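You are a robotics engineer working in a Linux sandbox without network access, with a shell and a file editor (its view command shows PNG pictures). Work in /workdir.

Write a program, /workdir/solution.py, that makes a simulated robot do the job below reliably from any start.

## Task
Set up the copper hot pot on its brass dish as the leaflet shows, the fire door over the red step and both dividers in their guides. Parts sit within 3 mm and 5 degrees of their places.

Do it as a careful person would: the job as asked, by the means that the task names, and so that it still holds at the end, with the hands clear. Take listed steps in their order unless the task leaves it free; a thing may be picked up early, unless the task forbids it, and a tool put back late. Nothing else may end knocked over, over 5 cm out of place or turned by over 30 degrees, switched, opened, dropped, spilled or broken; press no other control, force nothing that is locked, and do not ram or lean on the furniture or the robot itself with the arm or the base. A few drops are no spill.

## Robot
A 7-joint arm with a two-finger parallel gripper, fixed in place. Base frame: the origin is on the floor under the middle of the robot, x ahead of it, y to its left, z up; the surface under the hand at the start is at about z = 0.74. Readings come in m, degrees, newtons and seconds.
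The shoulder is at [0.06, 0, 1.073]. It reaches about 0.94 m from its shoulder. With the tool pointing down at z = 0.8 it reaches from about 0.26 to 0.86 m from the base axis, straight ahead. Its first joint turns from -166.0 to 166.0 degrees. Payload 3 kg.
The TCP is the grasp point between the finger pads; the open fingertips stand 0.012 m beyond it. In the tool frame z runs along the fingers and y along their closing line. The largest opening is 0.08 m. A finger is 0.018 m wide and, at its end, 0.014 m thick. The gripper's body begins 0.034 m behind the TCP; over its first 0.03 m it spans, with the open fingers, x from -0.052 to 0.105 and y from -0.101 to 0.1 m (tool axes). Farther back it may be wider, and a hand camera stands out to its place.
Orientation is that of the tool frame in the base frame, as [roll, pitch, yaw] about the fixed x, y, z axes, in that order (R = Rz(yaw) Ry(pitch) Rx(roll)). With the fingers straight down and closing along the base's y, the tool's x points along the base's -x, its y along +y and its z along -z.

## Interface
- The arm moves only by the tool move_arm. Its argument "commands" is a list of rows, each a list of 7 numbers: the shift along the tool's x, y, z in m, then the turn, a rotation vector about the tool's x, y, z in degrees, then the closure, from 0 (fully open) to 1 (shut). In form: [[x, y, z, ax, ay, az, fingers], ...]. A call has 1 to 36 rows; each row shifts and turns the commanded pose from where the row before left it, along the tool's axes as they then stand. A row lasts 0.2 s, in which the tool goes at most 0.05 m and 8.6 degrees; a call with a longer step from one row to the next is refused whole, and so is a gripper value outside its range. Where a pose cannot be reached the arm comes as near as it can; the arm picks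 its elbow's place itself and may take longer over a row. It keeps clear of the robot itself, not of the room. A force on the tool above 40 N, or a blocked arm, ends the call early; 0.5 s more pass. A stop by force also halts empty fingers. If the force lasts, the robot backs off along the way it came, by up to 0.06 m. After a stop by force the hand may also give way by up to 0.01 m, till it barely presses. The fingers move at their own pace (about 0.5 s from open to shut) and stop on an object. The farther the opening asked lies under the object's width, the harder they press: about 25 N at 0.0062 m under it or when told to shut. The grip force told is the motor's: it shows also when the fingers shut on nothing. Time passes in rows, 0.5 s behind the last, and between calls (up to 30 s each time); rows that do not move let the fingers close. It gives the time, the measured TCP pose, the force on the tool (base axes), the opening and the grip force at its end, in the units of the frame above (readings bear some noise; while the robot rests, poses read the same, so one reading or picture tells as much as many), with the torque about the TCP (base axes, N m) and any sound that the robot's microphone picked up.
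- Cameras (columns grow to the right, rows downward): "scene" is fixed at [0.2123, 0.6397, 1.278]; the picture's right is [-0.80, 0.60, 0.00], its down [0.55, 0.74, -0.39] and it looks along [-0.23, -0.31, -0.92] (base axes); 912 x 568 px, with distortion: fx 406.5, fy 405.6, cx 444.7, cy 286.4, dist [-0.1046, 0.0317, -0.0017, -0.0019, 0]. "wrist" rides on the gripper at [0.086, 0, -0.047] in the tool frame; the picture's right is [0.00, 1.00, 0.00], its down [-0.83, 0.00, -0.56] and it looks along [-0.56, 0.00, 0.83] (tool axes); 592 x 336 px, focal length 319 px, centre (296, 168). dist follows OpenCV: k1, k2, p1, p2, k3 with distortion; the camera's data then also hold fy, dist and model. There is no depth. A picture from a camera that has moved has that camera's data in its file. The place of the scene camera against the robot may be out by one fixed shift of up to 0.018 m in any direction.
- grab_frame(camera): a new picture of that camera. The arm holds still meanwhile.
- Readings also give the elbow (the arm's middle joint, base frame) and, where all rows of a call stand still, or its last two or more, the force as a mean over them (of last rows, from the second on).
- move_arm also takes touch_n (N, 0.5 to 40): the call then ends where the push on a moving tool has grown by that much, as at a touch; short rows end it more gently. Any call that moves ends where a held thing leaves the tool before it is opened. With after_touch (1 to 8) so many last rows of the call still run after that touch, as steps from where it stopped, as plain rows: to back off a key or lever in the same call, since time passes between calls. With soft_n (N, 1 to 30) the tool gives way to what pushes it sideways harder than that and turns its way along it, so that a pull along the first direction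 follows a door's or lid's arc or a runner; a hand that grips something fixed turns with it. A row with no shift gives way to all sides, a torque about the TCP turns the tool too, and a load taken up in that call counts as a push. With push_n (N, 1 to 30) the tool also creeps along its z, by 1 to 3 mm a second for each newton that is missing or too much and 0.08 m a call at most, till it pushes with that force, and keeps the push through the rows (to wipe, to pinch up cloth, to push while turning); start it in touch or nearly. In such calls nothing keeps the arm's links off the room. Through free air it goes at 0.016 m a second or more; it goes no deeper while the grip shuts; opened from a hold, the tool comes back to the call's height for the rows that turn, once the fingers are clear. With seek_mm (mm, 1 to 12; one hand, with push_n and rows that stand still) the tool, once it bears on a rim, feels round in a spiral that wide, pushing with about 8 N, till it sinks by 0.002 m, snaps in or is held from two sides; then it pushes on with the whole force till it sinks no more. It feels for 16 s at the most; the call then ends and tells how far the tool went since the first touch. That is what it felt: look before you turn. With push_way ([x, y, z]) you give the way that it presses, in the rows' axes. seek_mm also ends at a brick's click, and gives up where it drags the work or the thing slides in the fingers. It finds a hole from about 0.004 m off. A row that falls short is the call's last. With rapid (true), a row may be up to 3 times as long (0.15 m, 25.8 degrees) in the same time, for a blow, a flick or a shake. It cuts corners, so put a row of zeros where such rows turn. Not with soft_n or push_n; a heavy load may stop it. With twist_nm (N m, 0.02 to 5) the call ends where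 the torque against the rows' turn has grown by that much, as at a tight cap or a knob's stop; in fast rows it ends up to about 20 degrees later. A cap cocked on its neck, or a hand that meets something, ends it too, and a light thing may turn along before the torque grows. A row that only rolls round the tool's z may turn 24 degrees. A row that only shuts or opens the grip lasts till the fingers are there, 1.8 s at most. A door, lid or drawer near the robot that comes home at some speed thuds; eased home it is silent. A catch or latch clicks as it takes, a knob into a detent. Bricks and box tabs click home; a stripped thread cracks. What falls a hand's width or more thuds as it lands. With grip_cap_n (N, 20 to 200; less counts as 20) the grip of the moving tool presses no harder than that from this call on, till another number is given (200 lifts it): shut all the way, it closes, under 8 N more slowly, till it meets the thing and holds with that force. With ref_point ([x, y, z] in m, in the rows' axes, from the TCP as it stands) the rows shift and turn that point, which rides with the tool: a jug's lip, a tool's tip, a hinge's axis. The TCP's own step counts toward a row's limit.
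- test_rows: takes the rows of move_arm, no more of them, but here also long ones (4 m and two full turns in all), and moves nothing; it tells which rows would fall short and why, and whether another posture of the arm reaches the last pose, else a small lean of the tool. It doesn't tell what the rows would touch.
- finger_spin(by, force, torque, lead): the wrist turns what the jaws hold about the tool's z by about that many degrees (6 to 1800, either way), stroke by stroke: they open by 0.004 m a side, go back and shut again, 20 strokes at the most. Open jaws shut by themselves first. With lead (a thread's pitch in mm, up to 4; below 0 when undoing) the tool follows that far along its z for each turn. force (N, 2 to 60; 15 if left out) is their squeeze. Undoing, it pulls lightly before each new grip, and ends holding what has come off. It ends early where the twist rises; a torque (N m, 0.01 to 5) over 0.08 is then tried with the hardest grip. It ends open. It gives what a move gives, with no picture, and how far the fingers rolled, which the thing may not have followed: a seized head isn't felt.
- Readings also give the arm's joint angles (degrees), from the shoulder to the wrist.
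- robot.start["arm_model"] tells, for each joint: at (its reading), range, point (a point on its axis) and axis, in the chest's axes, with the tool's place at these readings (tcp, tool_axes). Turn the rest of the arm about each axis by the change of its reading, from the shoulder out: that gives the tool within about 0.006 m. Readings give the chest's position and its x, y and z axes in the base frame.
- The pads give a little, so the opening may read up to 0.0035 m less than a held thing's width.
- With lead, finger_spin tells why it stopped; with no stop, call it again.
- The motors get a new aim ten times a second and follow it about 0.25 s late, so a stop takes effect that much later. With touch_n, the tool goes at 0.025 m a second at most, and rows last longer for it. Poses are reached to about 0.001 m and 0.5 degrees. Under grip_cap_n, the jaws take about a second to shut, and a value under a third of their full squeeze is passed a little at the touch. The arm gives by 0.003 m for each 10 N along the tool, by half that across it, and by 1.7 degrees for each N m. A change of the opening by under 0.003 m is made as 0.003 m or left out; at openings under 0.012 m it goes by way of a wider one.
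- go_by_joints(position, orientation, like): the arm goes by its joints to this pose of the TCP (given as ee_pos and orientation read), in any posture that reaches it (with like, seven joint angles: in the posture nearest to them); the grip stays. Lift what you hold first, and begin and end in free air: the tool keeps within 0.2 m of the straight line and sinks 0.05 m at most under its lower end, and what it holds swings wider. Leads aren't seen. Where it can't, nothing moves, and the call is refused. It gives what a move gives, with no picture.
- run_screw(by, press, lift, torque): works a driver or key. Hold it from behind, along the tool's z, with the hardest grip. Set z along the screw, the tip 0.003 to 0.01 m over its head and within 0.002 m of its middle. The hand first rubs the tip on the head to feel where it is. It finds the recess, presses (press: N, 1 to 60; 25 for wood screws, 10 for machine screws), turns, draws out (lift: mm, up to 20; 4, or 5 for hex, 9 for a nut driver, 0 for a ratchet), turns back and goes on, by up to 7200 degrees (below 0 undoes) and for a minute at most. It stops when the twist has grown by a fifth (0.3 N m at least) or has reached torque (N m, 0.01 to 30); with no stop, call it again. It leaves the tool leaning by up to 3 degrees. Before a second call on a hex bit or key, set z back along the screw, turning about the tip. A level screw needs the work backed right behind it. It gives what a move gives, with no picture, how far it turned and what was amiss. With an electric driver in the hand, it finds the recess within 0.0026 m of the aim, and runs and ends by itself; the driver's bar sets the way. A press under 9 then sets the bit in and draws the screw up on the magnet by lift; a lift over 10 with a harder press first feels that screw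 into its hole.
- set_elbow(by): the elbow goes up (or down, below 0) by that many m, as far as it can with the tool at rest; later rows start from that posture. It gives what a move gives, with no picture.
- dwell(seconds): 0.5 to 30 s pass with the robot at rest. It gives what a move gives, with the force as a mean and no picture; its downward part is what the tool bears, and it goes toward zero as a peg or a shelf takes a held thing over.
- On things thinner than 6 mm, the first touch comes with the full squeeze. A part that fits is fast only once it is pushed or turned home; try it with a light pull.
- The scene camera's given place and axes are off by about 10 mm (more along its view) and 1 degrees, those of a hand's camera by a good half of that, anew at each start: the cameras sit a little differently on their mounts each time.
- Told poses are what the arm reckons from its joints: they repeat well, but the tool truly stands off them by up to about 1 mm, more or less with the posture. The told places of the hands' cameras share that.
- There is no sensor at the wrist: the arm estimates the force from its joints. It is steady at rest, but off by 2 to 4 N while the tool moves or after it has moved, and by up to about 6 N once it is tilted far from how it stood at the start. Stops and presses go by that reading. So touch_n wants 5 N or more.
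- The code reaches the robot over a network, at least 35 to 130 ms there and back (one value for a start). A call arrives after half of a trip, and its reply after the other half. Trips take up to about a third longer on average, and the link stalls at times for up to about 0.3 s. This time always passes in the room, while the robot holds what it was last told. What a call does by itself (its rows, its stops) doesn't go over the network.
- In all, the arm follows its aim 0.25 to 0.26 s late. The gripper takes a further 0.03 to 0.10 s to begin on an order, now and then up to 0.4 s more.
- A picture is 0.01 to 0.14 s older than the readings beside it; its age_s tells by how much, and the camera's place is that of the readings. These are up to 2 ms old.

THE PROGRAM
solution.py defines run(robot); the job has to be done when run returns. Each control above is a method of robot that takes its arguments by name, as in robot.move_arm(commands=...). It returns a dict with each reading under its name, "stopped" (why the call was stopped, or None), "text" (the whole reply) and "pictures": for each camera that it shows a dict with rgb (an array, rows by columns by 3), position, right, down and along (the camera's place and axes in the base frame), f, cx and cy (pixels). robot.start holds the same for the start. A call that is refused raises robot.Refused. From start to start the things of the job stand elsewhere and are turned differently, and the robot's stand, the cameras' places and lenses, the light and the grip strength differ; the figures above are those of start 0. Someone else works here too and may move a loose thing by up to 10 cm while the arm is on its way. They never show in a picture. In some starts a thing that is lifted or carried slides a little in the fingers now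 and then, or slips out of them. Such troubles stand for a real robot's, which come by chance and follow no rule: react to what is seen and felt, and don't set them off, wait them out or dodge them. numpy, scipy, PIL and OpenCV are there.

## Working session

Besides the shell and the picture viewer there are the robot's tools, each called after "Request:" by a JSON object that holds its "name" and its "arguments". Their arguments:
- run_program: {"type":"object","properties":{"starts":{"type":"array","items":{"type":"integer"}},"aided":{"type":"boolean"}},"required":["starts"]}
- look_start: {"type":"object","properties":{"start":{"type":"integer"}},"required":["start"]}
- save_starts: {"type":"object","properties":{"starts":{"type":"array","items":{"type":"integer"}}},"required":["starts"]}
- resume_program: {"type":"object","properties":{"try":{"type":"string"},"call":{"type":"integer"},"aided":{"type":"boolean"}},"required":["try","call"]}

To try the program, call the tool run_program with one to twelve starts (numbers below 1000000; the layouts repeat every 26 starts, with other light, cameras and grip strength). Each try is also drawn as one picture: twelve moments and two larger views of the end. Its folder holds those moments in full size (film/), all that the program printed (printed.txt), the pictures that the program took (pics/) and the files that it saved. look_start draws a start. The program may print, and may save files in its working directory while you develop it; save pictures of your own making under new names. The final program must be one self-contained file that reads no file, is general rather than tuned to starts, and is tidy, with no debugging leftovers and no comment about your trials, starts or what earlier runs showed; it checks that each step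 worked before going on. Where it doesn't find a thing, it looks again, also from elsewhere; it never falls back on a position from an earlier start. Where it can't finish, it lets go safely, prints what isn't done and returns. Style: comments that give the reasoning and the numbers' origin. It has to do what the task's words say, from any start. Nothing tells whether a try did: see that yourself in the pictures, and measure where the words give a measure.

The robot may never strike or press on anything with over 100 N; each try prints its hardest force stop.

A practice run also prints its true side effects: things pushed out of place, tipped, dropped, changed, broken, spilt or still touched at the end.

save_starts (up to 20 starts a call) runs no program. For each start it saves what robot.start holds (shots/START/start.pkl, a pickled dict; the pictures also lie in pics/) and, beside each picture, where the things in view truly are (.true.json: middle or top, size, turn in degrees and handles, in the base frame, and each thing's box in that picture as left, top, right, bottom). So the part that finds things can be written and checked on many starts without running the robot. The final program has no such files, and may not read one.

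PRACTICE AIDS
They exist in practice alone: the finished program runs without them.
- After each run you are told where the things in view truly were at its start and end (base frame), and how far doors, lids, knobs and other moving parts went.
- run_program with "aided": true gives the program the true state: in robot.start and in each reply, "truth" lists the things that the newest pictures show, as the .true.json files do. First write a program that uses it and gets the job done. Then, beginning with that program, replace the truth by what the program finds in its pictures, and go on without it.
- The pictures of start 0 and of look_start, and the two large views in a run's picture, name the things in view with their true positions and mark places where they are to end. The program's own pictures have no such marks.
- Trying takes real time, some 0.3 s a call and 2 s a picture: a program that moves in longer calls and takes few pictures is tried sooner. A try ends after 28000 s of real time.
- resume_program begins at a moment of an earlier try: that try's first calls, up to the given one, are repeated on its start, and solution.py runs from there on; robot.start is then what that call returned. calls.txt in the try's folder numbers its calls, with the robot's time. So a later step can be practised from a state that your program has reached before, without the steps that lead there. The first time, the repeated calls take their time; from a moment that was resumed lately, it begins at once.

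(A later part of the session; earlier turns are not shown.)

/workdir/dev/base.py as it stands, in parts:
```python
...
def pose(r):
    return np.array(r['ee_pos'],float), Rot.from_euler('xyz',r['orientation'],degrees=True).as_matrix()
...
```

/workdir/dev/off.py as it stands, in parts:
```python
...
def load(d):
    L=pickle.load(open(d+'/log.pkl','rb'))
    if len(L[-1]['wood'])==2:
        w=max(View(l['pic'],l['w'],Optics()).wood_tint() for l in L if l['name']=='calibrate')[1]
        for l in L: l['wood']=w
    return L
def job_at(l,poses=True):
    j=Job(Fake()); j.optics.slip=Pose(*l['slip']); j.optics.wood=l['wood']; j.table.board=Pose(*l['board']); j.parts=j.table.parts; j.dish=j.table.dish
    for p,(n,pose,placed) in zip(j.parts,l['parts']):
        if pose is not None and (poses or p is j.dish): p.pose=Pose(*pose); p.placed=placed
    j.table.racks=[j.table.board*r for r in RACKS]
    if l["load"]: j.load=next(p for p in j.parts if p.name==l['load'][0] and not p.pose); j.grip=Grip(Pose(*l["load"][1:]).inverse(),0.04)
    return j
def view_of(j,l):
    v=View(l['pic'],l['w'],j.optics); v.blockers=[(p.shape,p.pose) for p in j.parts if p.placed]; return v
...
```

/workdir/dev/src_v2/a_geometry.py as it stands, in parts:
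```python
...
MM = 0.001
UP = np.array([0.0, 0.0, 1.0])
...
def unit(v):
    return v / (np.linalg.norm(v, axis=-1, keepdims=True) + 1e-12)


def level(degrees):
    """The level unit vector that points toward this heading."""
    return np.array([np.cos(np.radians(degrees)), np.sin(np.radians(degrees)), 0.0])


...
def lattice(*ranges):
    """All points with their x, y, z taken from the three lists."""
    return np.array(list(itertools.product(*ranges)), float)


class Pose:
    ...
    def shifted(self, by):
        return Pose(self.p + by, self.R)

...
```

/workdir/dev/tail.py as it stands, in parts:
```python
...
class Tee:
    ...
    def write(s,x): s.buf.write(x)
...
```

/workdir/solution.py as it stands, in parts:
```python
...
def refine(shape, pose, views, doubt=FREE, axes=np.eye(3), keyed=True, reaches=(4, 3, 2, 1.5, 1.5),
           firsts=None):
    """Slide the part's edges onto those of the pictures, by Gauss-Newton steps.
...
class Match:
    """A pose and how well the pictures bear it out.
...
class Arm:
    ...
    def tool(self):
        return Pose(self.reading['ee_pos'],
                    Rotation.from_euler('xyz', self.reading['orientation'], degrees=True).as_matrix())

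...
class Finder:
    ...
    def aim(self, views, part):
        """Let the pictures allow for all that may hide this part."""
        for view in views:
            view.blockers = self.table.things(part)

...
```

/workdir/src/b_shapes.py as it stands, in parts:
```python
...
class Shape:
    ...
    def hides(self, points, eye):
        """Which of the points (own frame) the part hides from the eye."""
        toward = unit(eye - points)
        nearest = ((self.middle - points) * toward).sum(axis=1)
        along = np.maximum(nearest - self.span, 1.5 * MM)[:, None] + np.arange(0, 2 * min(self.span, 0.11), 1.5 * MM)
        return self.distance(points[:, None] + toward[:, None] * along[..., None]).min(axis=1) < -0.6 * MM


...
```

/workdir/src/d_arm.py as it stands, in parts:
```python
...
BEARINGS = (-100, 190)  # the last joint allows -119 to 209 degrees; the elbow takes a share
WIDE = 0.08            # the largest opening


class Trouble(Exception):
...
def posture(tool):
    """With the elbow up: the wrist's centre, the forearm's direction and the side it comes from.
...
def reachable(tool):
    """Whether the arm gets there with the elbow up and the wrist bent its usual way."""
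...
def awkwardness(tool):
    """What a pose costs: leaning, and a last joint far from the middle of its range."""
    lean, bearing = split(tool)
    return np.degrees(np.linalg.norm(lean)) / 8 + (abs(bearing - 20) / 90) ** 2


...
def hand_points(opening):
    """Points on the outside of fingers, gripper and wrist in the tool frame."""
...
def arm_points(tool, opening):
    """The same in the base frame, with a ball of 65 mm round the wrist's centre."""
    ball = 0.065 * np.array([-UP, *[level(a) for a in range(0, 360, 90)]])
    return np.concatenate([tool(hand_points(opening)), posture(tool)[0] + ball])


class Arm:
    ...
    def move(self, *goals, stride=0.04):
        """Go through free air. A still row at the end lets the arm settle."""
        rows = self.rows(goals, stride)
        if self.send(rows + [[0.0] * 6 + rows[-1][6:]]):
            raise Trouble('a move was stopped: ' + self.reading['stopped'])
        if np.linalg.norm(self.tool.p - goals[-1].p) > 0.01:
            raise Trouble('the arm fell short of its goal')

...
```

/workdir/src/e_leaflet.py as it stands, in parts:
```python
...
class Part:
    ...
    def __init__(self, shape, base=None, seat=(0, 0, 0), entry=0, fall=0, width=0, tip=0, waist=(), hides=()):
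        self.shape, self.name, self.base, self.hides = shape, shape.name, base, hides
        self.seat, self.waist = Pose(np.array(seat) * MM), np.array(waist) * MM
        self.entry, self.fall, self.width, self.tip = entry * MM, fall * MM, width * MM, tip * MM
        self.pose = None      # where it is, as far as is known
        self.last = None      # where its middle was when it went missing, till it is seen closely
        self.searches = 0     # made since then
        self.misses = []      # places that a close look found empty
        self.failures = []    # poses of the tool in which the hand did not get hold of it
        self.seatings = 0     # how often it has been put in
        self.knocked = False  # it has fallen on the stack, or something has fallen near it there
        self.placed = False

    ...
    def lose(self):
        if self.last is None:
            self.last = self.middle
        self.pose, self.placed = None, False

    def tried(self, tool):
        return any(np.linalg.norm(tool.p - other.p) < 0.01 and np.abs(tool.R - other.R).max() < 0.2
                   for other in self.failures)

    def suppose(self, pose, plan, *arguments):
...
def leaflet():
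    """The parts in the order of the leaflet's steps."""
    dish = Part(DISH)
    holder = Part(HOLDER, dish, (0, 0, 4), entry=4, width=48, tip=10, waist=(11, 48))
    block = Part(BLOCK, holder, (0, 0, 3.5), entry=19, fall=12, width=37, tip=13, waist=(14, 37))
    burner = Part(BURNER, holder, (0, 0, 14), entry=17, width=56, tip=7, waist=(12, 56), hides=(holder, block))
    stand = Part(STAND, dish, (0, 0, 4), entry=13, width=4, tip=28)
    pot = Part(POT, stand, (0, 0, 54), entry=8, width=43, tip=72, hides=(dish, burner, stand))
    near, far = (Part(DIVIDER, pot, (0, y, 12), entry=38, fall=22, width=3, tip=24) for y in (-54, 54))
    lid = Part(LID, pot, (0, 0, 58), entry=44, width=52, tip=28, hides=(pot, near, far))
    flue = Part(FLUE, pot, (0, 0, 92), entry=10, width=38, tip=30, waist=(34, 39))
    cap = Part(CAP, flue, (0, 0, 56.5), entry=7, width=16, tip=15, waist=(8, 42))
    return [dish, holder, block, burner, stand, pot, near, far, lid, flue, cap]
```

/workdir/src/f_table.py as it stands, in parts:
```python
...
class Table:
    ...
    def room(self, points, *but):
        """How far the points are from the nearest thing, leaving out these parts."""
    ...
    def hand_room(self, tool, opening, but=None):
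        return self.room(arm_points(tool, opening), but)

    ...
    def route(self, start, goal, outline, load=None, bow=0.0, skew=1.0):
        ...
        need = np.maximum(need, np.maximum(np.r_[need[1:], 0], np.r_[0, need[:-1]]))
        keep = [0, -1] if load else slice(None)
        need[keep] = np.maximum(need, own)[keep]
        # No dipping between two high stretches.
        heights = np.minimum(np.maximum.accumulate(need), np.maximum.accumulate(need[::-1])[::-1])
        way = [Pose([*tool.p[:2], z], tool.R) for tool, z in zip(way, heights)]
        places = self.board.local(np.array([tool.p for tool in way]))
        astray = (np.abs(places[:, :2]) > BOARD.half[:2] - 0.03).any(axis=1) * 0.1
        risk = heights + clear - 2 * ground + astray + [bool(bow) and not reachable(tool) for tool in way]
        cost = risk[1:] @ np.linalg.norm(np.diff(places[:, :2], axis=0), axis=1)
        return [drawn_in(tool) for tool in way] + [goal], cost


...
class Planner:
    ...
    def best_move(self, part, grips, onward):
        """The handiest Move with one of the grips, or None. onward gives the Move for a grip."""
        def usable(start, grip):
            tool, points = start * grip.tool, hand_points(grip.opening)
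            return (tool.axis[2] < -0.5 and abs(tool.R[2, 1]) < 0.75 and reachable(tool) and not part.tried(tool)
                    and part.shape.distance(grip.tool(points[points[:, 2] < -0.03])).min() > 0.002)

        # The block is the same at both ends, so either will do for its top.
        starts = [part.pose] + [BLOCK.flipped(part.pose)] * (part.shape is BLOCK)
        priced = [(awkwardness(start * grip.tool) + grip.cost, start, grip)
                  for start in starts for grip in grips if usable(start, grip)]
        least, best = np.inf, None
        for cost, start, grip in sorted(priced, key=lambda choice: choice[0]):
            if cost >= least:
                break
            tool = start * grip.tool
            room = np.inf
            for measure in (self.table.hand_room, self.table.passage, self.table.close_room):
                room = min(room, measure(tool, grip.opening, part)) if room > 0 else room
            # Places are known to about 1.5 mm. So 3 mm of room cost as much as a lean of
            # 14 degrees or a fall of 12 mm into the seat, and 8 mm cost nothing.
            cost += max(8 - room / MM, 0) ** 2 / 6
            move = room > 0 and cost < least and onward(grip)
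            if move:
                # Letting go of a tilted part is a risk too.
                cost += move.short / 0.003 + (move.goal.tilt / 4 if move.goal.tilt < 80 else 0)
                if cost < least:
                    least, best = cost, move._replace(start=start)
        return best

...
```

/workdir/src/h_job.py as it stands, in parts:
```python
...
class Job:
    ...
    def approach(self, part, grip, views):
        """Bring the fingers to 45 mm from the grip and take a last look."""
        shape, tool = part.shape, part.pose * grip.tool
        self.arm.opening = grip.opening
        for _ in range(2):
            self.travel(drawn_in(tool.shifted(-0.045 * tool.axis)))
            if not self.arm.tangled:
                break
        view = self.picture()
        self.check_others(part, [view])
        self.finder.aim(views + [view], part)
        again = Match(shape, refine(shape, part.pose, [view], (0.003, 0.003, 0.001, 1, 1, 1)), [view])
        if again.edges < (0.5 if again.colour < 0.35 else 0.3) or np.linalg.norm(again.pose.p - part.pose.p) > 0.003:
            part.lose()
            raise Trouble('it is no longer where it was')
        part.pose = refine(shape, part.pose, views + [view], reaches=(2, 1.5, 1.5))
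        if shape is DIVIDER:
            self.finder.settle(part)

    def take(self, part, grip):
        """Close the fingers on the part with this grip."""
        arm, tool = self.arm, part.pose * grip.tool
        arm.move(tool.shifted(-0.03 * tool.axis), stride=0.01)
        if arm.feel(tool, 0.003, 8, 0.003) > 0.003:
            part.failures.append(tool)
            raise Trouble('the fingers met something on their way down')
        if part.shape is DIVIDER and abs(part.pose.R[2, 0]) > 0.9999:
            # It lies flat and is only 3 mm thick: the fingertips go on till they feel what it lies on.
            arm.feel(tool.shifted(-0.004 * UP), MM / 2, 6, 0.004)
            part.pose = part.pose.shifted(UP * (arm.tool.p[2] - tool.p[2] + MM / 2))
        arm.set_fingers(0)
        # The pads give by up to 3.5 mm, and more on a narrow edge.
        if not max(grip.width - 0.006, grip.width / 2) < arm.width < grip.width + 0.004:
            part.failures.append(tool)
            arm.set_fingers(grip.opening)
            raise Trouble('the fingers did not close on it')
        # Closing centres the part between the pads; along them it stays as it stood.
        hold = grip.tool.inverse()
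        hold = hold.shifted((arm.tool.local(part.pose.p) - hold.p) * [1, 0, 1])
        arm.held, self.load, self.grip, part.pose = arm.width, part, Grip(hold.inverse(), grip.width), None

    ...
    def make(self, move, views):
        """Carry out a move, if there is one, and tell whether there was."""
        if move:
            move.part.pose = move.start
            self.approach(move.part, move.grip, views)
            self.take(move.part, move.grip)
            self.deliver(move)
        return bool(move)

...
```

View /workdir/runs/027_start207/film.png

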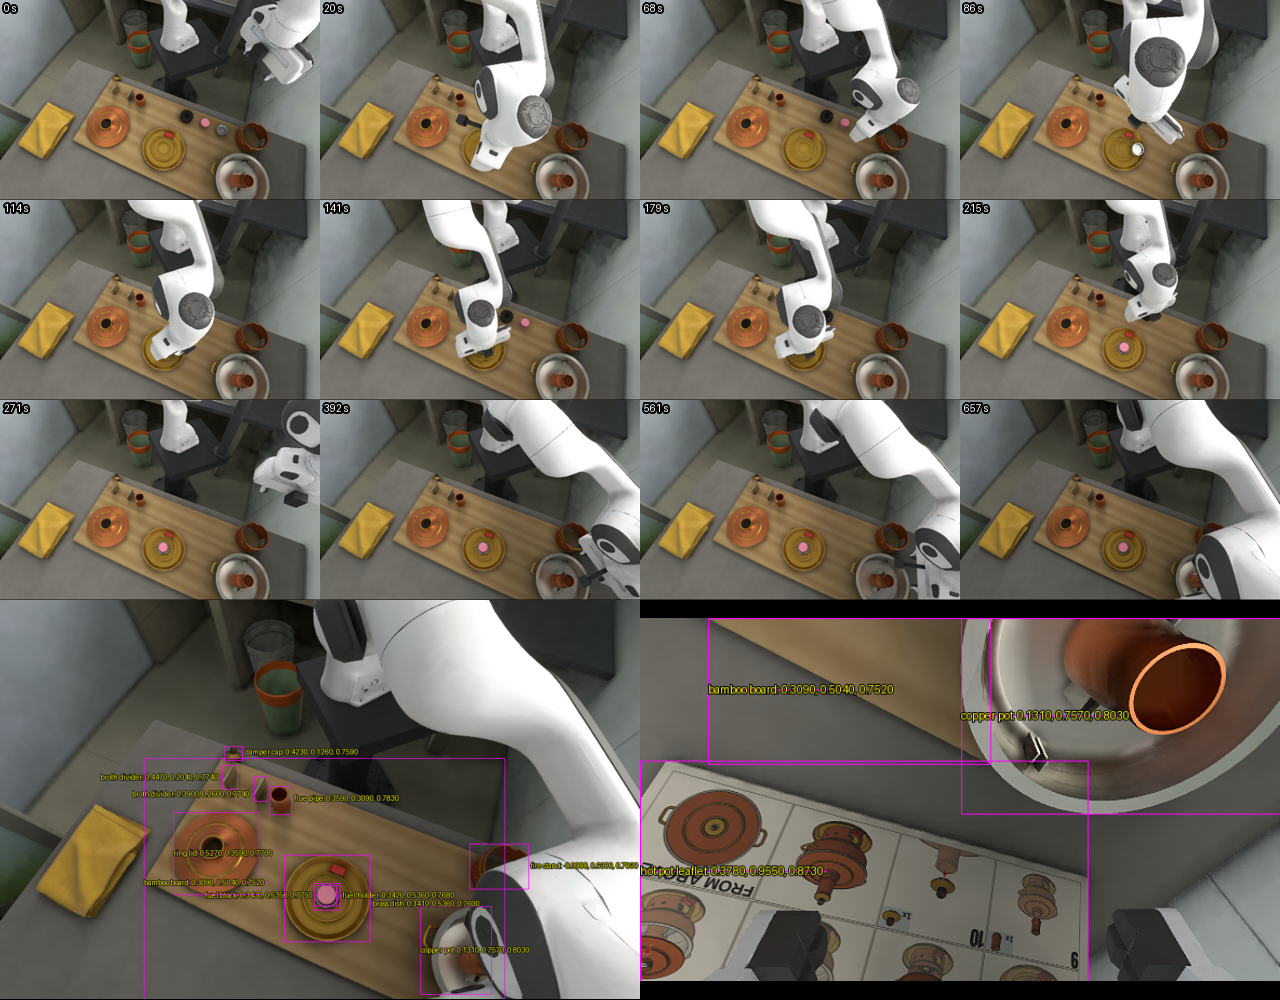

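```bash
cd /workdir; sed -n '/== fuel block/,$p' runs/027_start207/full.txt | cut -c1-170 | head -50; python3 - <<'EOF'
import pickle
L=pickle.load(open('/workdir/runs/027_start207/log.pkl','rb'))
for i,l in enumerate(L[:45]):
    print(i,l['name'],l['part'],[ (t['centre'],t['tilt']) for t in l['truth'] if t['name']=='burner ring'])
EOF
cat dev/m.py; ls runs/027_start207/film
```

```text
== fuel block  call 63 pic 24 t=150
   locate   fuel block    err [ 0.3 -0.2 -0.5] tilt 0.4/0 e0.72 c0.98 s0.99
   move fuel block from tilt 0 to seat tilt 0: width 37 part lean 0 world lean 0/0 room 12.0 short 7, call 67
   feel take: short 0.5 lean 0 bearing 22 [-1.9, -0.3, 2.2]
   width 35.5
   feel lower: short 1.3 lean 0 bearing 27 [-1.4, -1.3, 0.7]
== fuel block  call 78 pic 27 t=187
   locate   fuel block    err [-0.5  0.7 -0. ] tilt 0.4/0 e0.85 c0.96 s0.99
   off place [-1.1 -0.6  0.8] tilt 0.4 rel dish [-1.1 -0.5  8.7]
== burner ring  call 82 pic 29 t=193
   locate   burner ring   err [-0.2 -0.1 -0.5] tilt 0.2/0 e0.59 c0.73 s1.00
   move burner ring from tilt 0 to seat tilt 0: width 56 part lean 0 world lean 0/0 room 6.0 short 0, call 86
   feel take: short 0.4 lean 0 bearing 18 [0.5, -0.5, 0.9]
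   width 53.8
   feel lower: short 2.6 lean 0 bearing 14 [-0.1, 0.5, 1.9]
== burner ring  call 97 pic 32 t=227
seek burner ring, call 101 pic 34
   seek     burner ring   err [ 66.2 745.6 717.1] tilt 144.7/180
seek burner ring, call 115 pic 41
   seek     burner ring   err [-58.3 575.4 721.1] tilt 72.6/180
burner ring: its pictures do not agree
== burner ring  call 130 pic 48 t=401
seek burner ring, call 130 pic 48
   seek     burner ring   err [ 67.  746.1 716.5] tilt 144.9/180
seek burner ring, call 144 pic 55
   seek     burner ring   err [-52.1 600.6 719.6] tilt 104.2/180
seek burner ring, call 158 pic 62
   seek     burner ring   err [153.4 605.5 721.9] tilt 141.3/180
burner ring: its pictures do not agree
Not done. Not in place: burner ring, fire stand, copper pot, broth divider, broth divider, ring lid, flue pipe, damper cap
0 find_dish  [([0.196, 0.448, 0.765], 0)]
1 find_dish  [([0.196, 0.448, 0.765], 0)]
2 calibrate  [([0.196, 0.448, 0.765], 0)]
3 calibrate  [([0.196, 0.448, 0.765], 0)]
4 calibrate  [([0.196, 0.448, 0.765], 0)]
5 calibrate  [([0.196, 0.448, 0.765], 0)]
6 calibrate  [([0.196, 0.448, 0.765], 0)]
7 overview  [([0.196, 0.448, 0.765], 0)]
8 overview  [([0.196, 0.448, 0.765], 0)]
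9 overview  [([0.196, 0.448, 0.765], 0)]
10 locate fuel holder [([0.196, 0.448, 0.765], 0)]
11 locate fuel holder [([0.196, 0.448, 0.765], 0)]
12 approach fuel holder [([0.196, 0.448, 0.765], 0)]
13 seek fuel holder [([0.196, 0.448, 0.765], 0)]
14 seek fuel holder [([0.196, 0.448, 0.765], 0)]
15 locate fuel holder [([0.196, 0.448, 0.765], 0)]
16 locate fuel holder [([0.196, 0.448, 0.765], 0)]
17 check_stack fuel holder [([0.196, 0.448, 0.765], 0)]
18 check_stack fuel holder [([0.196, 0.448, 0.765], 0)]
19 locate fuel holder [([0.196, 0.448, 0.765], 0)]
20 locate fuel holder [([0.196, 0.448, 0.765], 0)]
21 approach fuel holder [([0.196, 0.448, 0.765], 0)]
22 locate fuel holder [([0.196, 0.448, 0.765], 0)]
23 locate fuel holder [([0.196, 0.448, 0.765], 0)]
24 locate fuel block [([0.196, 0.448, 0.765], 0)]
25 locate fuel block [([0.196, 0.448, 0.765], 0)]
26 approach fuel block [([0.196, 0.448, 0.765], 0)]
27 locate fuel block [([0.196, 0.448, 0.765], 0)]
28 locate fuel block [([0.196, 0.448, 0.765], 0)]
29 locate burner ring [([0.196, 0.448, 0.765], 0)]
30 locate burner ring [([0.196, 0.448, 0.765], 0)]
31 approach burner ring [([0.196, 0.448, 0.765], 0)]
32 locate burner ring [([0.331, 0.52, 0.879], 2)]
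33 locate burner ring [([0.329, 0.551, 0.88], 2)]
34 seek burner ring [([0.303, 0.469, 1.014], 6)]
35 seek burner ring [([0.265, 0.522, 1.014], 6)]
36 overview burner ring [([0.082, 0.174, 0.059], 180)]
37 overview burner ring [([0.082, 0.174, 0.059], 180)]
38 overview burner ring [([0.082, 0.174, 0.059], 180)]
39 locate burner ring [([0.082, 0.174, 0.059], 180)]
40 locate burner ring [([0.082, 0.174, 0.059], 180)]
41 seek burner ring [([0.082, 0.174, 0.059], 180)]
42 seek burner ring [([0.082, 0.174, 0.059], 180)]
43 overview burner ring [([0.082, 0.174, 0.059], 180)]
44 overview burner ring [([0.082, 0.174, 0.059], 180)]
# m.py cols scale run:ids run:ids ...
import pickle,cv2,numpy as np,sys,glob
cols=int(sys.argv[1]); sc=float(sys.argv[2]); ims=[]
for a in sys.argv[3:]:
    r,ids=a.split(':'); d=sorted(glob.glob('/workdir/runs/*start'+r))[-1] if '_' not in r else '/workdir/runs/'+r
    log=pickle.load(open(d+'/log.pkl','rb'))
    for i in map(int,ids.split(',')):
        e=log[i]; im=cv2.resize(e['pic']['rgb'][...,::-1],None,fx=sc,fy=sc,interpolation=cv2.INTER_AREA if sc<1 else cv2.INTER_CUBIC).copy()
        cv2.putText(im,'%s:%d %s'%(r,i,e['name']),(3,14),0,.5,(0,0,255)); ims.append(im)
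while len(ims)%cols: ims.append(ims[0]*0)
cv2.imwrite('/tmp/a.png',np.vstack([np.hstack(ims[i:i+cols]) for i in range(0,len(ims),cols)]))
00_0s.png
01_20s.png
02_68s.png
03_86s.png
04_114s.png
05_141s.png
06_179s.png
07_215s.png
08_271s.png
09_392s.png
10_561s.png
11_657s.png
```

```bash
cd /workdir; python3 dev/m.py 2 0.8 027_start207:31,32,33,34; python3 - <<'EOF'
import pickle
E=pickle.load(open('/workdir/runs/027_start207/events.pkl','rb'))
for e in E:
    if 87<=e[0]<=103: print(e[0],round(e[1]),e[2],e[3],e[4] and e[4][:40],e[5],e[7],e[8])
EOF
```

```text
87 207 [0.1953, 0.4479, 0.8155] 0.0734 None [-2.1, 1.3, 1.7] 17 move
89 209 [0.1953, 0.4478, 0.8003] 0.0734 None [-0.9, -0.9, 0.5] 3 move
90 211 [0.1956, 0.4478, 0.7702] 0.0734 None [0.5, -0.5, 0.9] 10 feel
91 213 [0.1957, 0.4478, 0.7702] 0.0538 None [0.6, -0.7, 0.2] 1 set_fingers
92 215 [0.1959, 0.4477, 0.8001] 0.0539 None [-0.9, 0.0, -0.1] 5 move
93 217 [0.3401, 0.5362, 0.8267] 0.0538 None [-0.2, 0.4, 0.4] 11 move
94 219 [0.3405, 0.5362, 0.8101] 0.0538 None [-1.8, -0.3, 0.0] 5 feel
95 224 [0.3408, 0.5367, 0.7889] 0.0538 stopped in row 24: the force on the tool [-0.1, 0.5, 1.9] 24 feel
96 226 [0.3413, 0.5358, 0.7888] 0.0738 None [1.2, -0.1, 0.5] 1 set_fingers
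97 227 [0.341, 0.536, 0.8285] 0.0738 None [-1.0, 0.1, -1.3] 7 move
98 229 [0.3431, 0.5224, 0.8836] 0.0798 None [-0.9, 0.2, 1.0] 7 move
100 234 [0.3268, 0.5389, 0.8842] 0.0798 None [-0.4, -1.2, 1.3] 18 move
102 238 [0.3149, 0.4655, 1.0185] 0.0798 None [-0.3, -1.0, 0.2] 15 move
```

View /tmp/a.png

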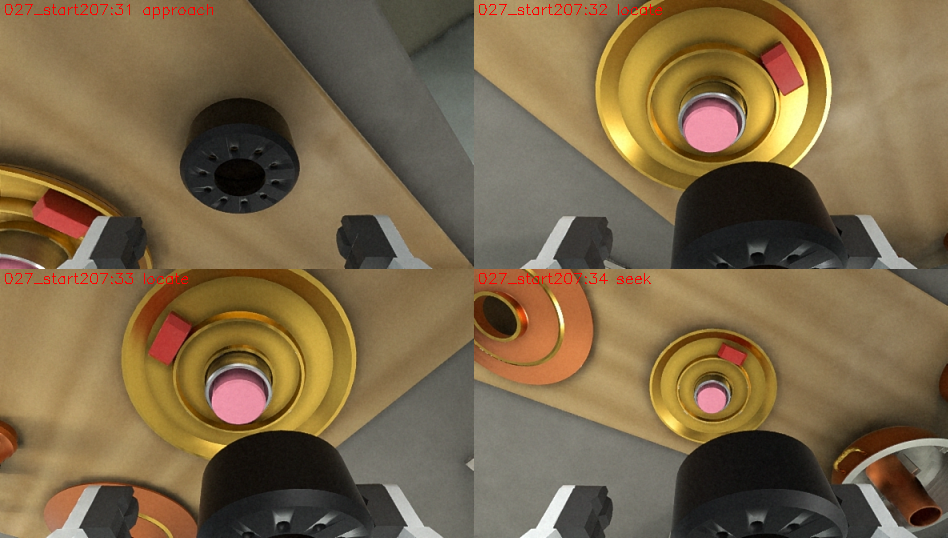

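```bash
cd /workdir; for d in runs/02[0-7]_start*; do [ -f $d/full.txt ] && echo -n "$d: " && awk '/^== /{p=$2" "$3} /^   width/{printf "%s=%s ", substr(p,1,1) substr(p,index(p," ")+1,2), $2}' $d/full.txt; echo; done; python3 - <<'EOF'
import pickle,cv2,numpy as np
L=pickle.load(open('/workdir/runs/027_start207/log.pkl','rb'))
ims=[cv2.resize(L[i]['pic']['rgb'][176:336,220:540,::-1],None,fx=2,fy=2,interpolation=cv2.INTER_CUBIC) for i in (31,32,33,35)]
ims=[(255*(im/255.)**0.6).astype(np.uint8) for im in ims]
cv2.imwrite('/tmp/a.png',np.vstack([np.hstack(ims[:2]),np.hstack(ims[2:])]))
EOF
```

```text
runs/020_start201: fho=47.3 fbl=35.5 bri=55.0 fst=4.0 cpo=42.8 bdi=3.0 bdi=3.0 rli=52.2 fpi=38.7 dca=15.7 
runs/020_start202: fho=45.7 fho=46.7 fbl=35.5 bri=55.0 fst=4.0 cpo=42.0 bdi=3.0 bdi=3.0 rli=52.2 fpi=38.5 dca=15.5 
runs/020_start203: fho=46.7 fbl=35.8 fbl=42.6 fbl=35.5 fbl=35.5 bri=54.7 fst=3.8 fst=4.2 fst=4.2 cpo=42.9 bdi=2.9 bdi=2.9 bdi=2.9 rli=52.8 fpi=38.7 dca=15.7 dca=16.0 
runs/020_start204: fho=46.3 fho=46.6 fbl=35.5 bri=55.4 fst=3.8 cpo=42.5 bdi=2.4 bdi=2.9 rli=52.6 fpi=38.2 





runs/026_start1001: fho=66.1 fho=46.2 fbl=35.6 bri=53.8 fst=4.2 cpo=42.8 bdi=2.2 bdi=2.2 rli=52.6 fpi=38.1 dca=15.7 
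runs/026_start1002: fho=46.2 fbl=35.9 bri=54.4 fst=4.3 cpo=42.8 bdi=3.1 bdi=3.1 rli=53.0 fpi=38.4 dca=16.0 
runs/026_start1003: fho=47.3 fbl=35.6 bri=54.1 fst=3.1 cpo=42.8 bdi=3.0 bdi=3.0 rli=52.4 fpi=38.2 dca=15.8 
runs/026_start1004: fho=47.1 fbl=35.5 bri=55.1 fst=4.1 cpo=42.5 bdi=2.6 bdi=2.2 rli=52.7 fpi=38.6 dca=15.6 
runs/026_start1005: fho=46.0 fho=47.3 fbl=35.7 bri=55.0 fst=3.6 cpo=42.1 bdi=2.2 bdi=3.0 rli=52.5 fpi=38.7 dca=15.9 dca=16.1 
runs/026_start1006: fho=46.4 fbl=35.7 bri=54.0 fst=4.2 
runs/027_start205: fho=47.3 fbl=35.8 bri=54.9 fst=3.9 cpo=45.4 bdi=2.2 bdi=3.1 rli=52.9 fpi=39.2 dca=15.7 
runs/027_start206: fho=46.4 fbl=35.8 bri=55.1 bri=55.0 fst=4.1 cpo=45.5 bdi=2.4 bdi=2.4 bdi=2.4 bdi=49.0 bdi=49.0 bdi=49.0 bdi=3.0 rli=52.8 fpi=39.4 fpi=40.2 
runs/027_start207: fho=47.0 fho=46.6 fbl=35.5 bri=53.8 
runs/027_start208: fho=46.0 fbl=35.5 bri=53.8 fst=3.5 cpo=44.9 bdi=2.0 bdi=3.1 
```

View /tmp/a.png

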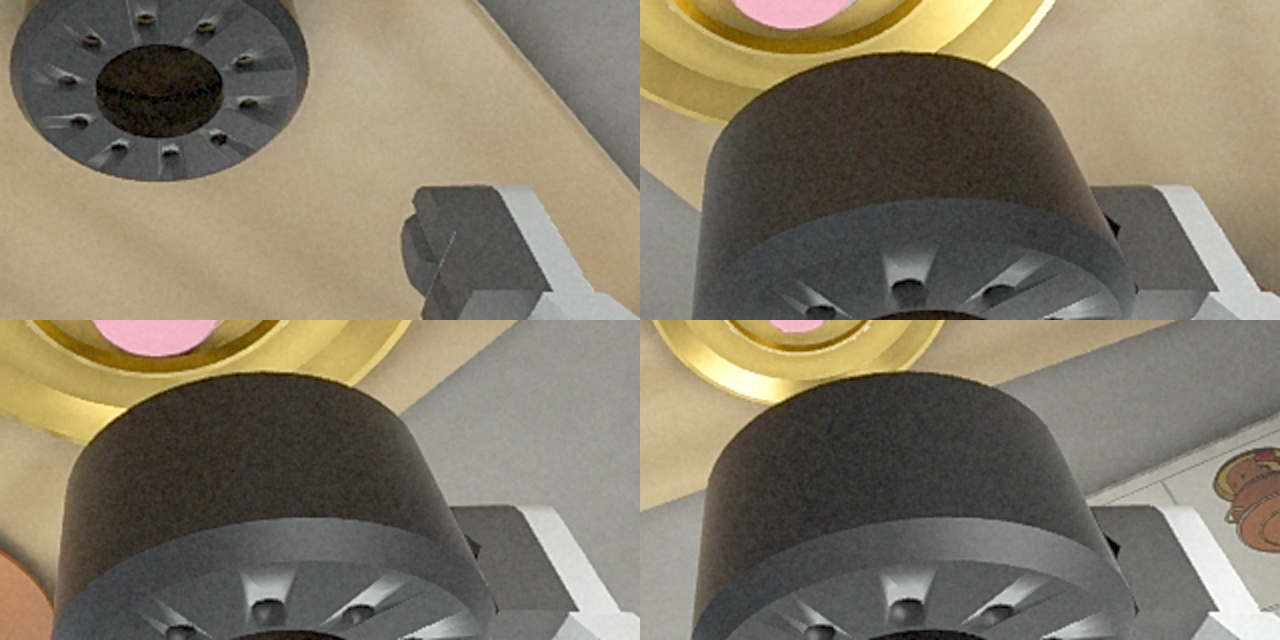

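```bash
cd /workdir; ls runs/026_start1001; grep -n "Part(" dev/e_job_old.py | head -20; python3 dev/m.py 3 0.7 027_start208:52,53,54 027_start206:104,105,119; sed -n '/^DROP broth/,$p' runs/027_start208/full.txt | cut -c1-150 | head -24; python3 - <<'EOF'
import pickle
E=pickle.load(open('/workdir/runs/027_start206/events.pkl','rb'))
for e in E:
    if e[0] in (369,402,408,414): print(e[0],round(e[1]),e[2],e[3],e[4] and e[4][:40],e[5],e[6],e[8])
EOF
```

```text
calls.txt
events.pkl
film
film.png
full.txt
log.pkl
pics
printed.txt
solution.py
98:    dish = Part(DISH)
99:    holder = Part(HOLDER, dish, (0, 0, 4), entry=4, width=48, tip=10, waist=(11, 48))
100:    block = Part(BLOCK, holder, (0, 0, 3.5), entry=19, fall=8, width=37, tip=18.5, waist=(14, 37))
101:    burner = Part(BURNER, holder, (0, 0, 14), entry=17, width=56, tip=10, waist=(12, 56))
102:    stand = Part(STAND, dish, (0, 0, 4), entry=13, width=4, tip=43)
103:    pot = Part(POT, stand, (0, 0, 54), entry=8, width=42, tip=81)
104:    near, far = (Part(DIVIDER, pot, (0, y, 12), entry=38, fall=22, width=3, tip=36, waist=(32, 50))
106:    lid = Part(LID, pot, (0, 0, 58), entry=44, width=52, tip=28)
107:    flue = Part(FLUE, pot, (0, 0, 92), entry=10, width=38, tip=37, waist=(34, 39))
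108:    cap = Part(CAP, flue, (0, 0, 56.5), entry=7, width=16, tip=15, waist=(8, 42))
DROP broth divider at row 7/23, foot 64 mm up, 241 mm from dish
broth divider: it slipped out of the fingers
   recover: tool [443.9 654.9 851.3] foot 64 up, 241 from dish, call 168 t=409
== broth divider  call 169 pic 46 t=411
seek broth divider, call 169 pic 46
   seek     broth divider err [-0.8  0.1  0. ] tilt 89.0/90 yaw 76.2/109.0
   locate   broth divider err [-0.5  0.2  0.2] tilt 90.0/90 yaw 77.0/109.0 e0.62 c0.88 s0.99
flue pipe: it has been moved
broth divider: things round it have changed
== broth divider  call 178 pic 50 t=435
seek flue pipe, call 178 pic 50
   seek     flue pipe     err [-0.6  0.2 -0.6] tilt 0.0/0
   locate   broth divider err [-0.6  0.3  0.2] tilt 90.0/90 yaw 77.0/109.0 e0.51 c0.83 s0.99
move broth divider from tilt 90 to board tilt 90: width 44 part lean 90 world lean 0/0 room 0.5 short 1, call 186
broth divider: it is no longer where it was
== broth divider  call 189 pic 55 t=463
seek broth divider, call 189 pic 55
   seek     broth divider err [-0.6 -0.4  0.7] tilt 90.7/90 yaw 76.7/109.0
   locate   broth divider err [-0.6  0.5  0.2] tilt 90.0/90 yaw 77.1/109.0 e0.52 c0.72 s0.99
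move broth divider from tilt 90 to board tilt 90: width 44 part lean 90 world lean 0/0 room 0.5 short 1, call 197
broth divider: it is no longer where it was
== broth divider  call 200 pic 60 t=497
seek broth divider, call 200 pic 60
   seek     broth divider err [-0.7  0.1 -0.4] tilt 90.1/90 yaw 76.7/109.0
369 996 [0.7534, 0.118, 0.8147] 0.0569 None [1.3, 0.2, 3.2] [37.1, 47.5, -26.9, 98.6, -30.4, 29.2, 98.9] move
402 1086 [0.754, 0.118, 0.8258] 0.0569 stopped in row 16: the arm was blocked ( [0.4, -1.5, 0.9] [57.3, 58.6, -48.9, 100.0, 9.8, 27.0, 73.5] move
408 1105 [0.7533, 0.1168, 0.8199] 0.0569 stopped in row 15: the force on the tool [0.4, -0.2, -0.1] [55.1, 57.5, -46.5, 99.5, 5.7, 27.6, 76.0] move
414 1124 [0.7525, 0.1177, 0.8173] 0.0569 stopped in row 16: the force on the tool [0.7, -3.1, -0.5] [54.1, 56.6, -45.1, 100.2, 2.5, 25.9, 78.1] move
```

View /tmp/a.png

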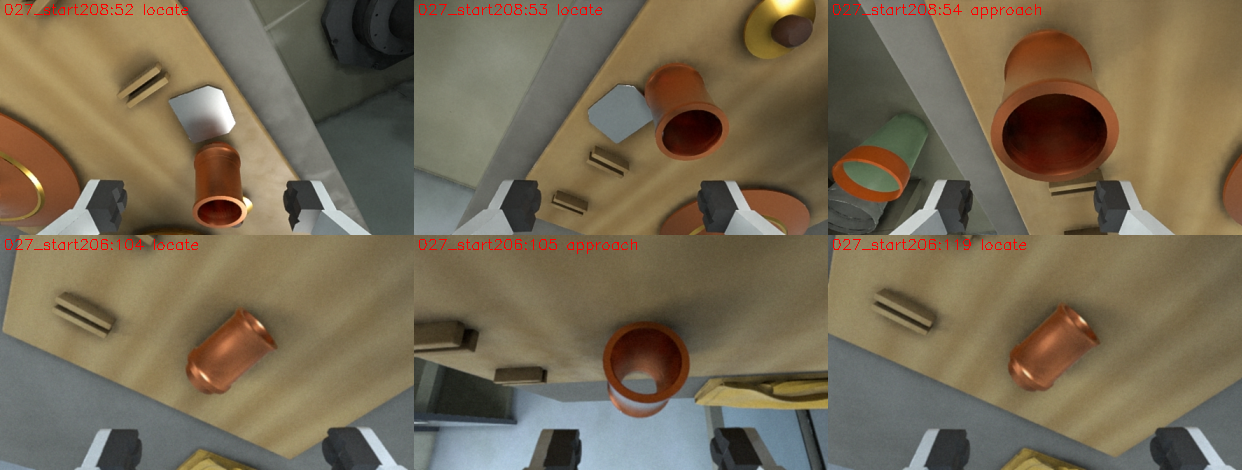

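View /workdir/runs/027_start206/film.png

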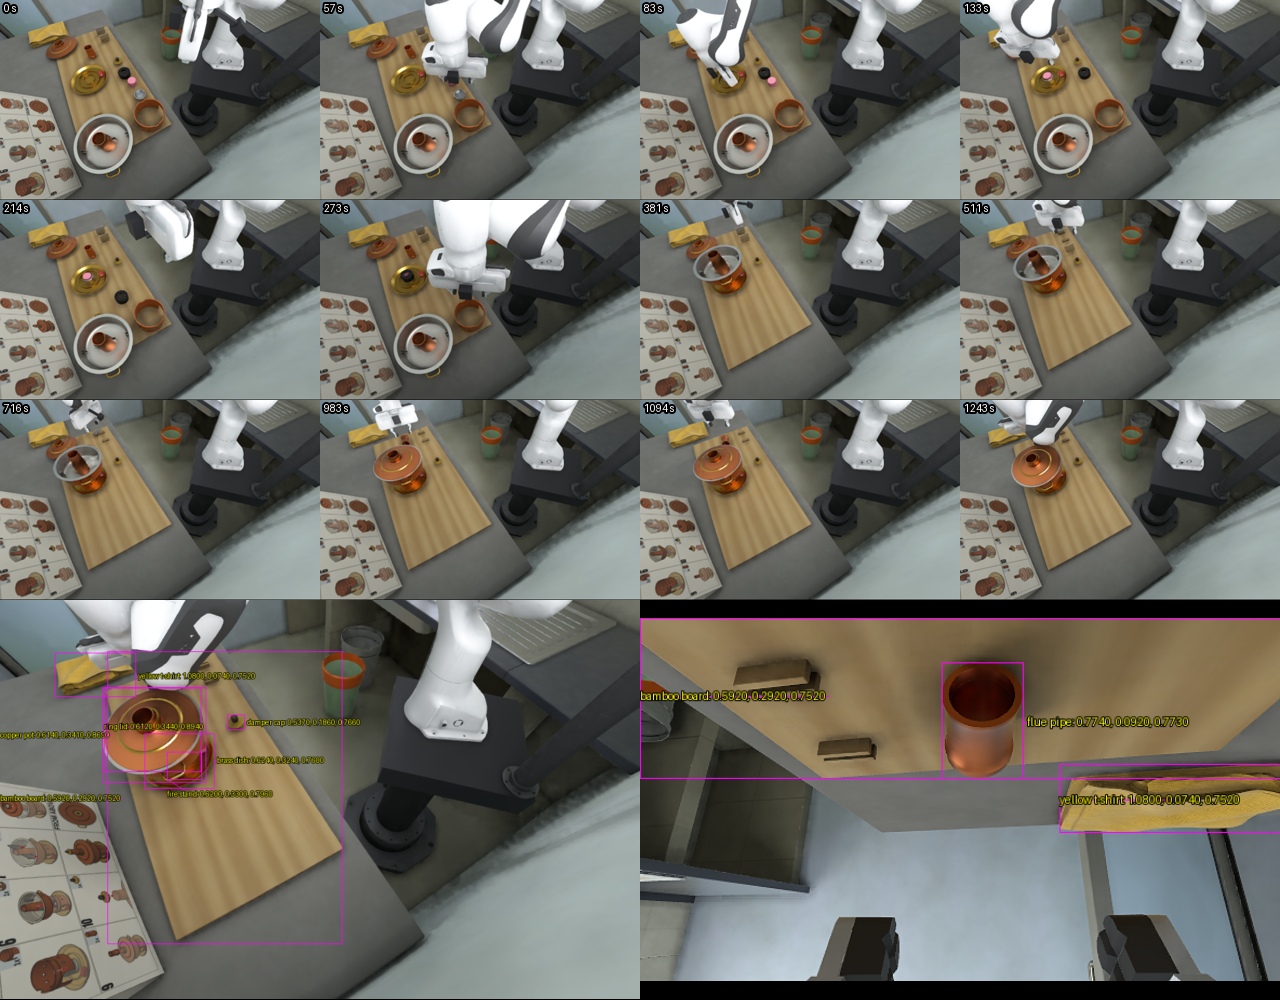

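```bash
cd /workdir; cat > /tmp/t.py <<'EOF'
exec(open('/workdir/dev/off.py').read())
for d,ids,idx in (('027_start206',(105,110,115,126),9),('027_start208',(54,59),7)):
    L=load('/workdir/runs/'+d)
    for i in ids:
        j=job_at(L[i]); v=view_of(j,L[i]); part=j.parts[idx]; j.finder.aim([v],part)
        m0=Match(part.shape,part.pose,[v])
        again=Match(part.shape, refine(part.shape, part.pose, [v], (0.003, 0.003, 0.001, 1, 1, 1)), [v])
        print(d,i,L[i]['name'],'e0 %.2f e %.2f c %.2f n %d seen %.2f'%(m0.edges,again.edges,again.colour,again.count,again.seen),(again.pose.p-part.pose.p)*1000)
# all approach pictures of normal runs
for d in sorted(glob.glob('/workdir/runs/02[67]_start*')):
    L=load(d); o=''
    for i,l in enumerate(L):
        if l['name']=='approach':
            j=job_at(l); v=view_of(j,l)
            part=min((p for p in j.parts if p.pose and p.name==l['part']),key=lambda p:np.linalg.norm(p.middle-v.tool.p),default=None)
            if not part: continue
            j.finder.aim([v],part)
            again=Match(part.shape, refine(part.shape, part.pose, [v], (0.003, 0.003, 0.001, 1, 1, 1)), [v])
            o+=' %s:%d/%.2f/%.1f'%(part.name[-3:],again.count,again.edges,1000*np.linalg.norm(again.pose.p-part.pose.p))
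    print(d[-4:],o[:260])
EOF
python3 /tmp/t.py; grep -n "tip=" runs/026_start1001/solution.py | cut -c1-140
```

```text
027_start206 105 approach e0 0.00 e 0.00 c 0.50 n 0 seen 0.00 [0. 0. 0.]
027_start206 110 approach e0 0.00 e 0.00 c 0.50 n 0 seen 0.00 [0. 0. 0.]
027_start206 115 approach e0 0.00 e 0.00 c 0.50 n 0 seen 0.00 [0. 0. 0.]
027_start206 126 approach e0 0.00 e 0.00 c 0.50 n 0 seen 0.00 [0. 0. 0.]
027_start208 54 approach e0 0.00 e 0.00 c 0.50 n 0 seen 0.00 [0. 0. 0.]
027_start208 59 approach e0 0.00 e 0.00 c 0.50 n 0 seen 0.00 [0. 0. 0.]
1001  der:153/0.59/0.8 der:149/0.60/0.7 ock:75/0.79/0.5 ing:189/0.63/0.6 and:372/0.59/0.7 pot:317/0.75/0.2 der:84/0.73/0.9 der:82/0.72/0.5 lid:333/0.70/1.0 ipe:129/0.79/0.5 cap:80/0.55/0.2
1002  der:153/0.58/0.5 ock:76/0.86/0.7 ing:189/0.63/0.6 and:399/0.59/0.4 pot:286/0.76/0.2 der:89/0.83/0.7 der:87/0.79/0.6 lid:353/0.81/0.6 ipe:128/0.81/0.8 cap:87/0.60/0.5
1003  der:154/0.52/0.3 ock:74/0.79/0.3 ing:188/0.52/0.7 and:342/0.51/0.2 pot:269/0.07/0.6 pot:269/0.66/0.4 der:83/0.56/0.9 der:82/0.61/0.4 lid:341/0.75/0.4 ipe:126/0.69/0.1 cap:86/0.60/0.7
1004  der:151/0.61/0.3 ock:74/0.89/0.6 ing:189/0.56/1.5 and:372/0.52/0.2 pot:301/0.70/0.6 der:94/0.72/1.1 der:92/0.81/0.5 lid:354/0.79/0.7 ipe:128/0.75/0.3 cap:81/0.53/1.0
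1005  der:153/0.68/0.3 der:153/0.67/0.5 ock:75/0.89/0.4 ing:188/0.60/1.5 and:352/0.60/0.5 pot:322/0.70/0.4 der:92/0.76/1.1 der:91/0.79/0.7 lid:340/0.72/0.3 ipe:133/0.69/0.4 cap:81/0.53/0.7 cap:81/0.55/0.8
1006  der:154/0.57/0.6 ock:75/0.87/1.1 ing:189/0.57/0.6 and:358/0.57/0.6
t205  der:153/0.60/0.4 ock:75/0.82/0.4 ing:189/0.55/1.0 and:304/0.53/0.6 pot:291/0.72/0.3 der:87/0.65/0.9 der:89/0.74/0.4 lid:352/0.71/1.1 ipe:129/0.73/0.9 cap:86/0.59/0.8
t206  der:152/0.54/0.5 ock:75/0.77/0.5 ing:190/0.55/1.0 ing:189/0.58/1.0 and:291/0.48/0.3 pot:289/0.65/0.2 der:81/0.68/0.6 der:81/0.67/0.9 der:96/0.58/0.9 der:86/0.66/0.3 der:86/0.64/0.6 der:112/0.66/0.7 der:80/0.65/1.5 lid:298/0.63/0.3 ipe:137/0.69/0.8 ipe:147/0.5
t207  der:153/0.67/0.6 der:151/0.80/0.3 ock:75/0.82/0.5 ing:189/0.60/0.7
t208  der:154/0.61/0.8 ock:74/0.90/0.6 ing:190/0.62/0.9 and:371/0.64/0.6 pot:303/0.73/0.1 der:93/0.81/0.9 der:92/0.77/0.2 der:0/0.00/0.0 der:0/0.00/0.0 der:0/0.00/0.0 der:0/0.00/0.0 der:0/0.00/0.0 der:0/0.00/0.0 der:0/0.00/0.0 der:1/0.04/0.1 der:1/0.00/0.0 der:0/0.
930:    def __init__(self, shape, base=None, seat=(0, 0, 0), entry=0, fall=0, width=0, tip=0, waist=(), hides=()):
1029:    holder = Part(HOLDER, dish, (0, 0, 4), entry=4, width=48, tip=10, waist=(11, 48))
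1030:    block = Part(BLOCK, holder, (0, 0, 3.5), entry=19, fall=8, width=37, tip=18.5, waist=(14, 37))
1031:    burner = Part(BURNER, holder, (0, 0, 14), entry=17, width=56, tip=10, waist=(12, 56), hides=(holder, block))
1032:    stand = Part(STAND, dish, (0, 0, 4), entry=13, width=4, tip=43)
1033:    pot = Part(POT, stand, (0, 0, 54), entry=8, width=42, tip=81, hides=(dish, burner, stand))
1034:    near, far = (Part(DIVIDER, pot, (0, y, 12), entry=38, fall=22, width=3, tip=24) for y in (-54, 54))
1035:    lid = Part(LID, pot, (0, 0, 58), entry=44, width=52, tip=28, hides=(pot, near, far))
1036:    flue = Part(FLUE, pot, (0, 0, 92), entry=10, width=38, tip=37, waist=(34, 39))
1037:    cap = Part(CAP, flue, (0, 0, 56.5), entry=7, width=16, tip=15, waist=(8, 42))
```

```bash
cd /workdir; cat > dev/sub.py <<'EOF'
def sub(f, a, b, n=1):
    f='/workdir/src/'+f; s=open(f).read()
    assert s.count(a)>=1, (f,a)
    assert n==0 or s.count(a)==n, (f,a,s.count(a))
    open(f,'w').write(s.replace(a,b))
EOF
python3 - <<'EOF'
exec(open('/workdir/dev/sub.py').read())
sub('b_shapes.py','''        along = np.maximum(nearest - self.span, 1.5 * MM)[:, None] + np.arange(0, 2 * min(self.span, 0.11), 1.5 * MM)
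        return''','''        steps = np.arange(0, 2 * min(self.span, 0.11), 1.5 * MM)
        along = np.minimum(np.maximum(nearest - self.span, 1.5 * MM)[:, None] + steps,
                           np.linalg.norm(eye - points, axis=1)[:, None])
        return''')
sub('e_leaflet.py','width=56, tip=7,','width=56, tip=10,')
sub('e_leaflet.py','width=43, tip=72','width=44, tip=72')
sub('e_leaflet.py',"        self.failures = []    # poses of the tool in which the hand did not get hold of it\n","        self.reaches = []     # the poses in which the tool has gone for it\n")
sub('e_leaflet.py','''    def tried(self, tool):
        return any(np.linalg.norm(tool.p - other.p) < 0.01 and np.abs(tool.R - other.R).max() < 0.2
                   for other in self.failures)''','''    def tried(self, tool):
        """How often the tool has gone for it in much the same pose: within 15 mm and some 20 degrees."""
        return sum(np.linalg.norm(tool.p - other.p) < 0.015 and np.abs(tool.R - other.R).max() < 0.35
                   for other in self.reaches)''')
sub('f_table.py',"reachable(tool) and not part.tried(tool)\n","reachable(tool)\n")
sub('f_table.py','''        priced = [(awkwardness(start * grip.tool) + grip.cost, start, grip)
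                  for start in starts for grip in grips if usable(start, grip)]''','''        # A way of taking it that has come to nothing before costs more each time.
        priced = [(awkwardness(start * grip.tool) + grip.cost + 3 * part.tried(start * grip.tool) ** 2, start, grip)
                  for start in starts for grip in grips if usable(start, grip)]''')
sub('h_job.py',"            part.failures.append(tool)\n","",2)
sub('h_job.py','''            move.part.pose = move.start
''','''            move.part.pose = move.start
            move.part.reaches.append(move.start * move.grip.tool)
''')
sub('h_job.py','''        if again.edges < (0.5 if again.colour < 0.35 else 0.3) or np.linalg.norm(again.pose.p - part.pose.p) > 0.003:
            part.lose()''','''        faint = again.edges < (0.5 if again.colour < 0.35 else 0.3)
        # With under 30 edge points in sight it is hidden, and the picture tells nothing.
        if again.count >= 30 and (faint or np.linalg.norm(again.pose.p - part.pose.p) > 0.003):
            part.lose()''')
sub('d_arm.py','''    """The same in the base frame, with a ball of 65 mm round the wrist's centre."""
    ball = 0.065 * np.array([-UP, *[level(a) for a in range(0, 360, 90)]])
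    return np.concatenate([tool(hand_points(opening)), posture(tool)[0] + ball])''','''    """The same in the base frame, with balls for the wrist and for the forearm, which passes on its left."""
    wrist, forearm, side = posture(tool)
    left = np.cross(tool.axis, side)
    centres = [wrist, wrist + 0.075 * left, wrist + 0.06 * left - 0.1 * forearm]
    return np.concatenate([tool(hand_points(opening)), *(centre + BALL for centre in centres)])''')
sub('d_arm.py','''WIDE = 0.08            # the largest opening
''','''WIDE = 0.08            # the largest opening
BALL = 0.065 * unit(lattice([-1, 0, 1], [-1, 0, 1], [-1, 0]))   # the underside of a thick joint
''')
EOF
cat > /tmp/t.py <<'EOF'
exec(open('/workdir/dev/off.py').read())
L=load('/workdir/runs/027_start206')
for i in (105,110):
    j=job_at(L[i]); v=view_of(j,L[i]); part=j.parts[9]; j.finder.aim([v],part)
    again=Match(part.shape, refine(part.shape, part.pose, [v], (0.003, 0.003, 0.001, 1, 1, 1)), [v])
    print('e %.2f c %.2f n %d seen %.2f'%(again.edges,again.colour,again.count,again.seen),(again.pose.p-part.pose.p)*1000)
    t=v.tool.shifted(.045*v.tool.axis); w,f,s=posture(t)
    print('wrist',w*1000,'room',1000*j.table.hand_room(t,.057,part), 'arm',1000*j.table.room(arm_points(t,.057)[-54:],part),1000*j.table.room(arm_points(t,.057)[-54:-36],part))
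EOF
python3 /tmp/t.py; python3 - <<'EOF'
import pickle,numpy as np,glob
s=pickle.load(open(sorted(glob.glob('/workdir/shots/*/start.pkl'))[0],'rb'))
print(s['arm_model'])
EOF
```

```text
e 0.65 c 0.16 n 125 seen 0.99 [ 1.1 -0.2  0.2]
wrist [644.6 123.7 963.2] room 4.81324539002724 arm 29.49225 54.45175072187426
e 0.65 c 0.14 n 127 seen 0.99 [ 0.8 -0.   0.8]
wrist [645.1 125.3 962.9] room 4.746429076122542 arm 26.99225 52.900990366363935
{'at': [69.21, -5.41, 21.73, 130.36, 2.44, 54.7, 89.44], 'range': [[-164.0, 164.0], [-99.0, 99.0], [-164.0, 164.0], [6.0, 174.0], [-164.0, 164.0], [-33.0, 179.0], [-209.0, 119.0]], 'point': [[0.06, 0.0, 0.0], [0.06, 0.0, 0.0], [0.0494, -0.0279, 0.3146], [0.0479, 0.0543, 0.3218], [0.048, 0.4153, 0.1672], [0.048, 0.4153, 0.1672], [0.0489, 0.5033, 0.0601]], 'axis': [[0.0, 0.0, 1.0], [-0.9349, 0.3549, 0.0], [-0.0335, -0.0882, 0.9955], [-0.9993, -0.0149, -0.0349], [0.008, 0.816, -0.578], [-1.0, 0.0097, -0.0002], [0.0002, -0.0001, -1.0]], 'slides': [False, False, False, False, False, False, False], 'tcp': [0.0489, 0.5033, -0.0399], 'tool_axes': [[-1.0, -0.0002, -0.0002], [-0.0002, 1.0, -0.0001], [0.0002, -0.0001, -1.0]]}
```

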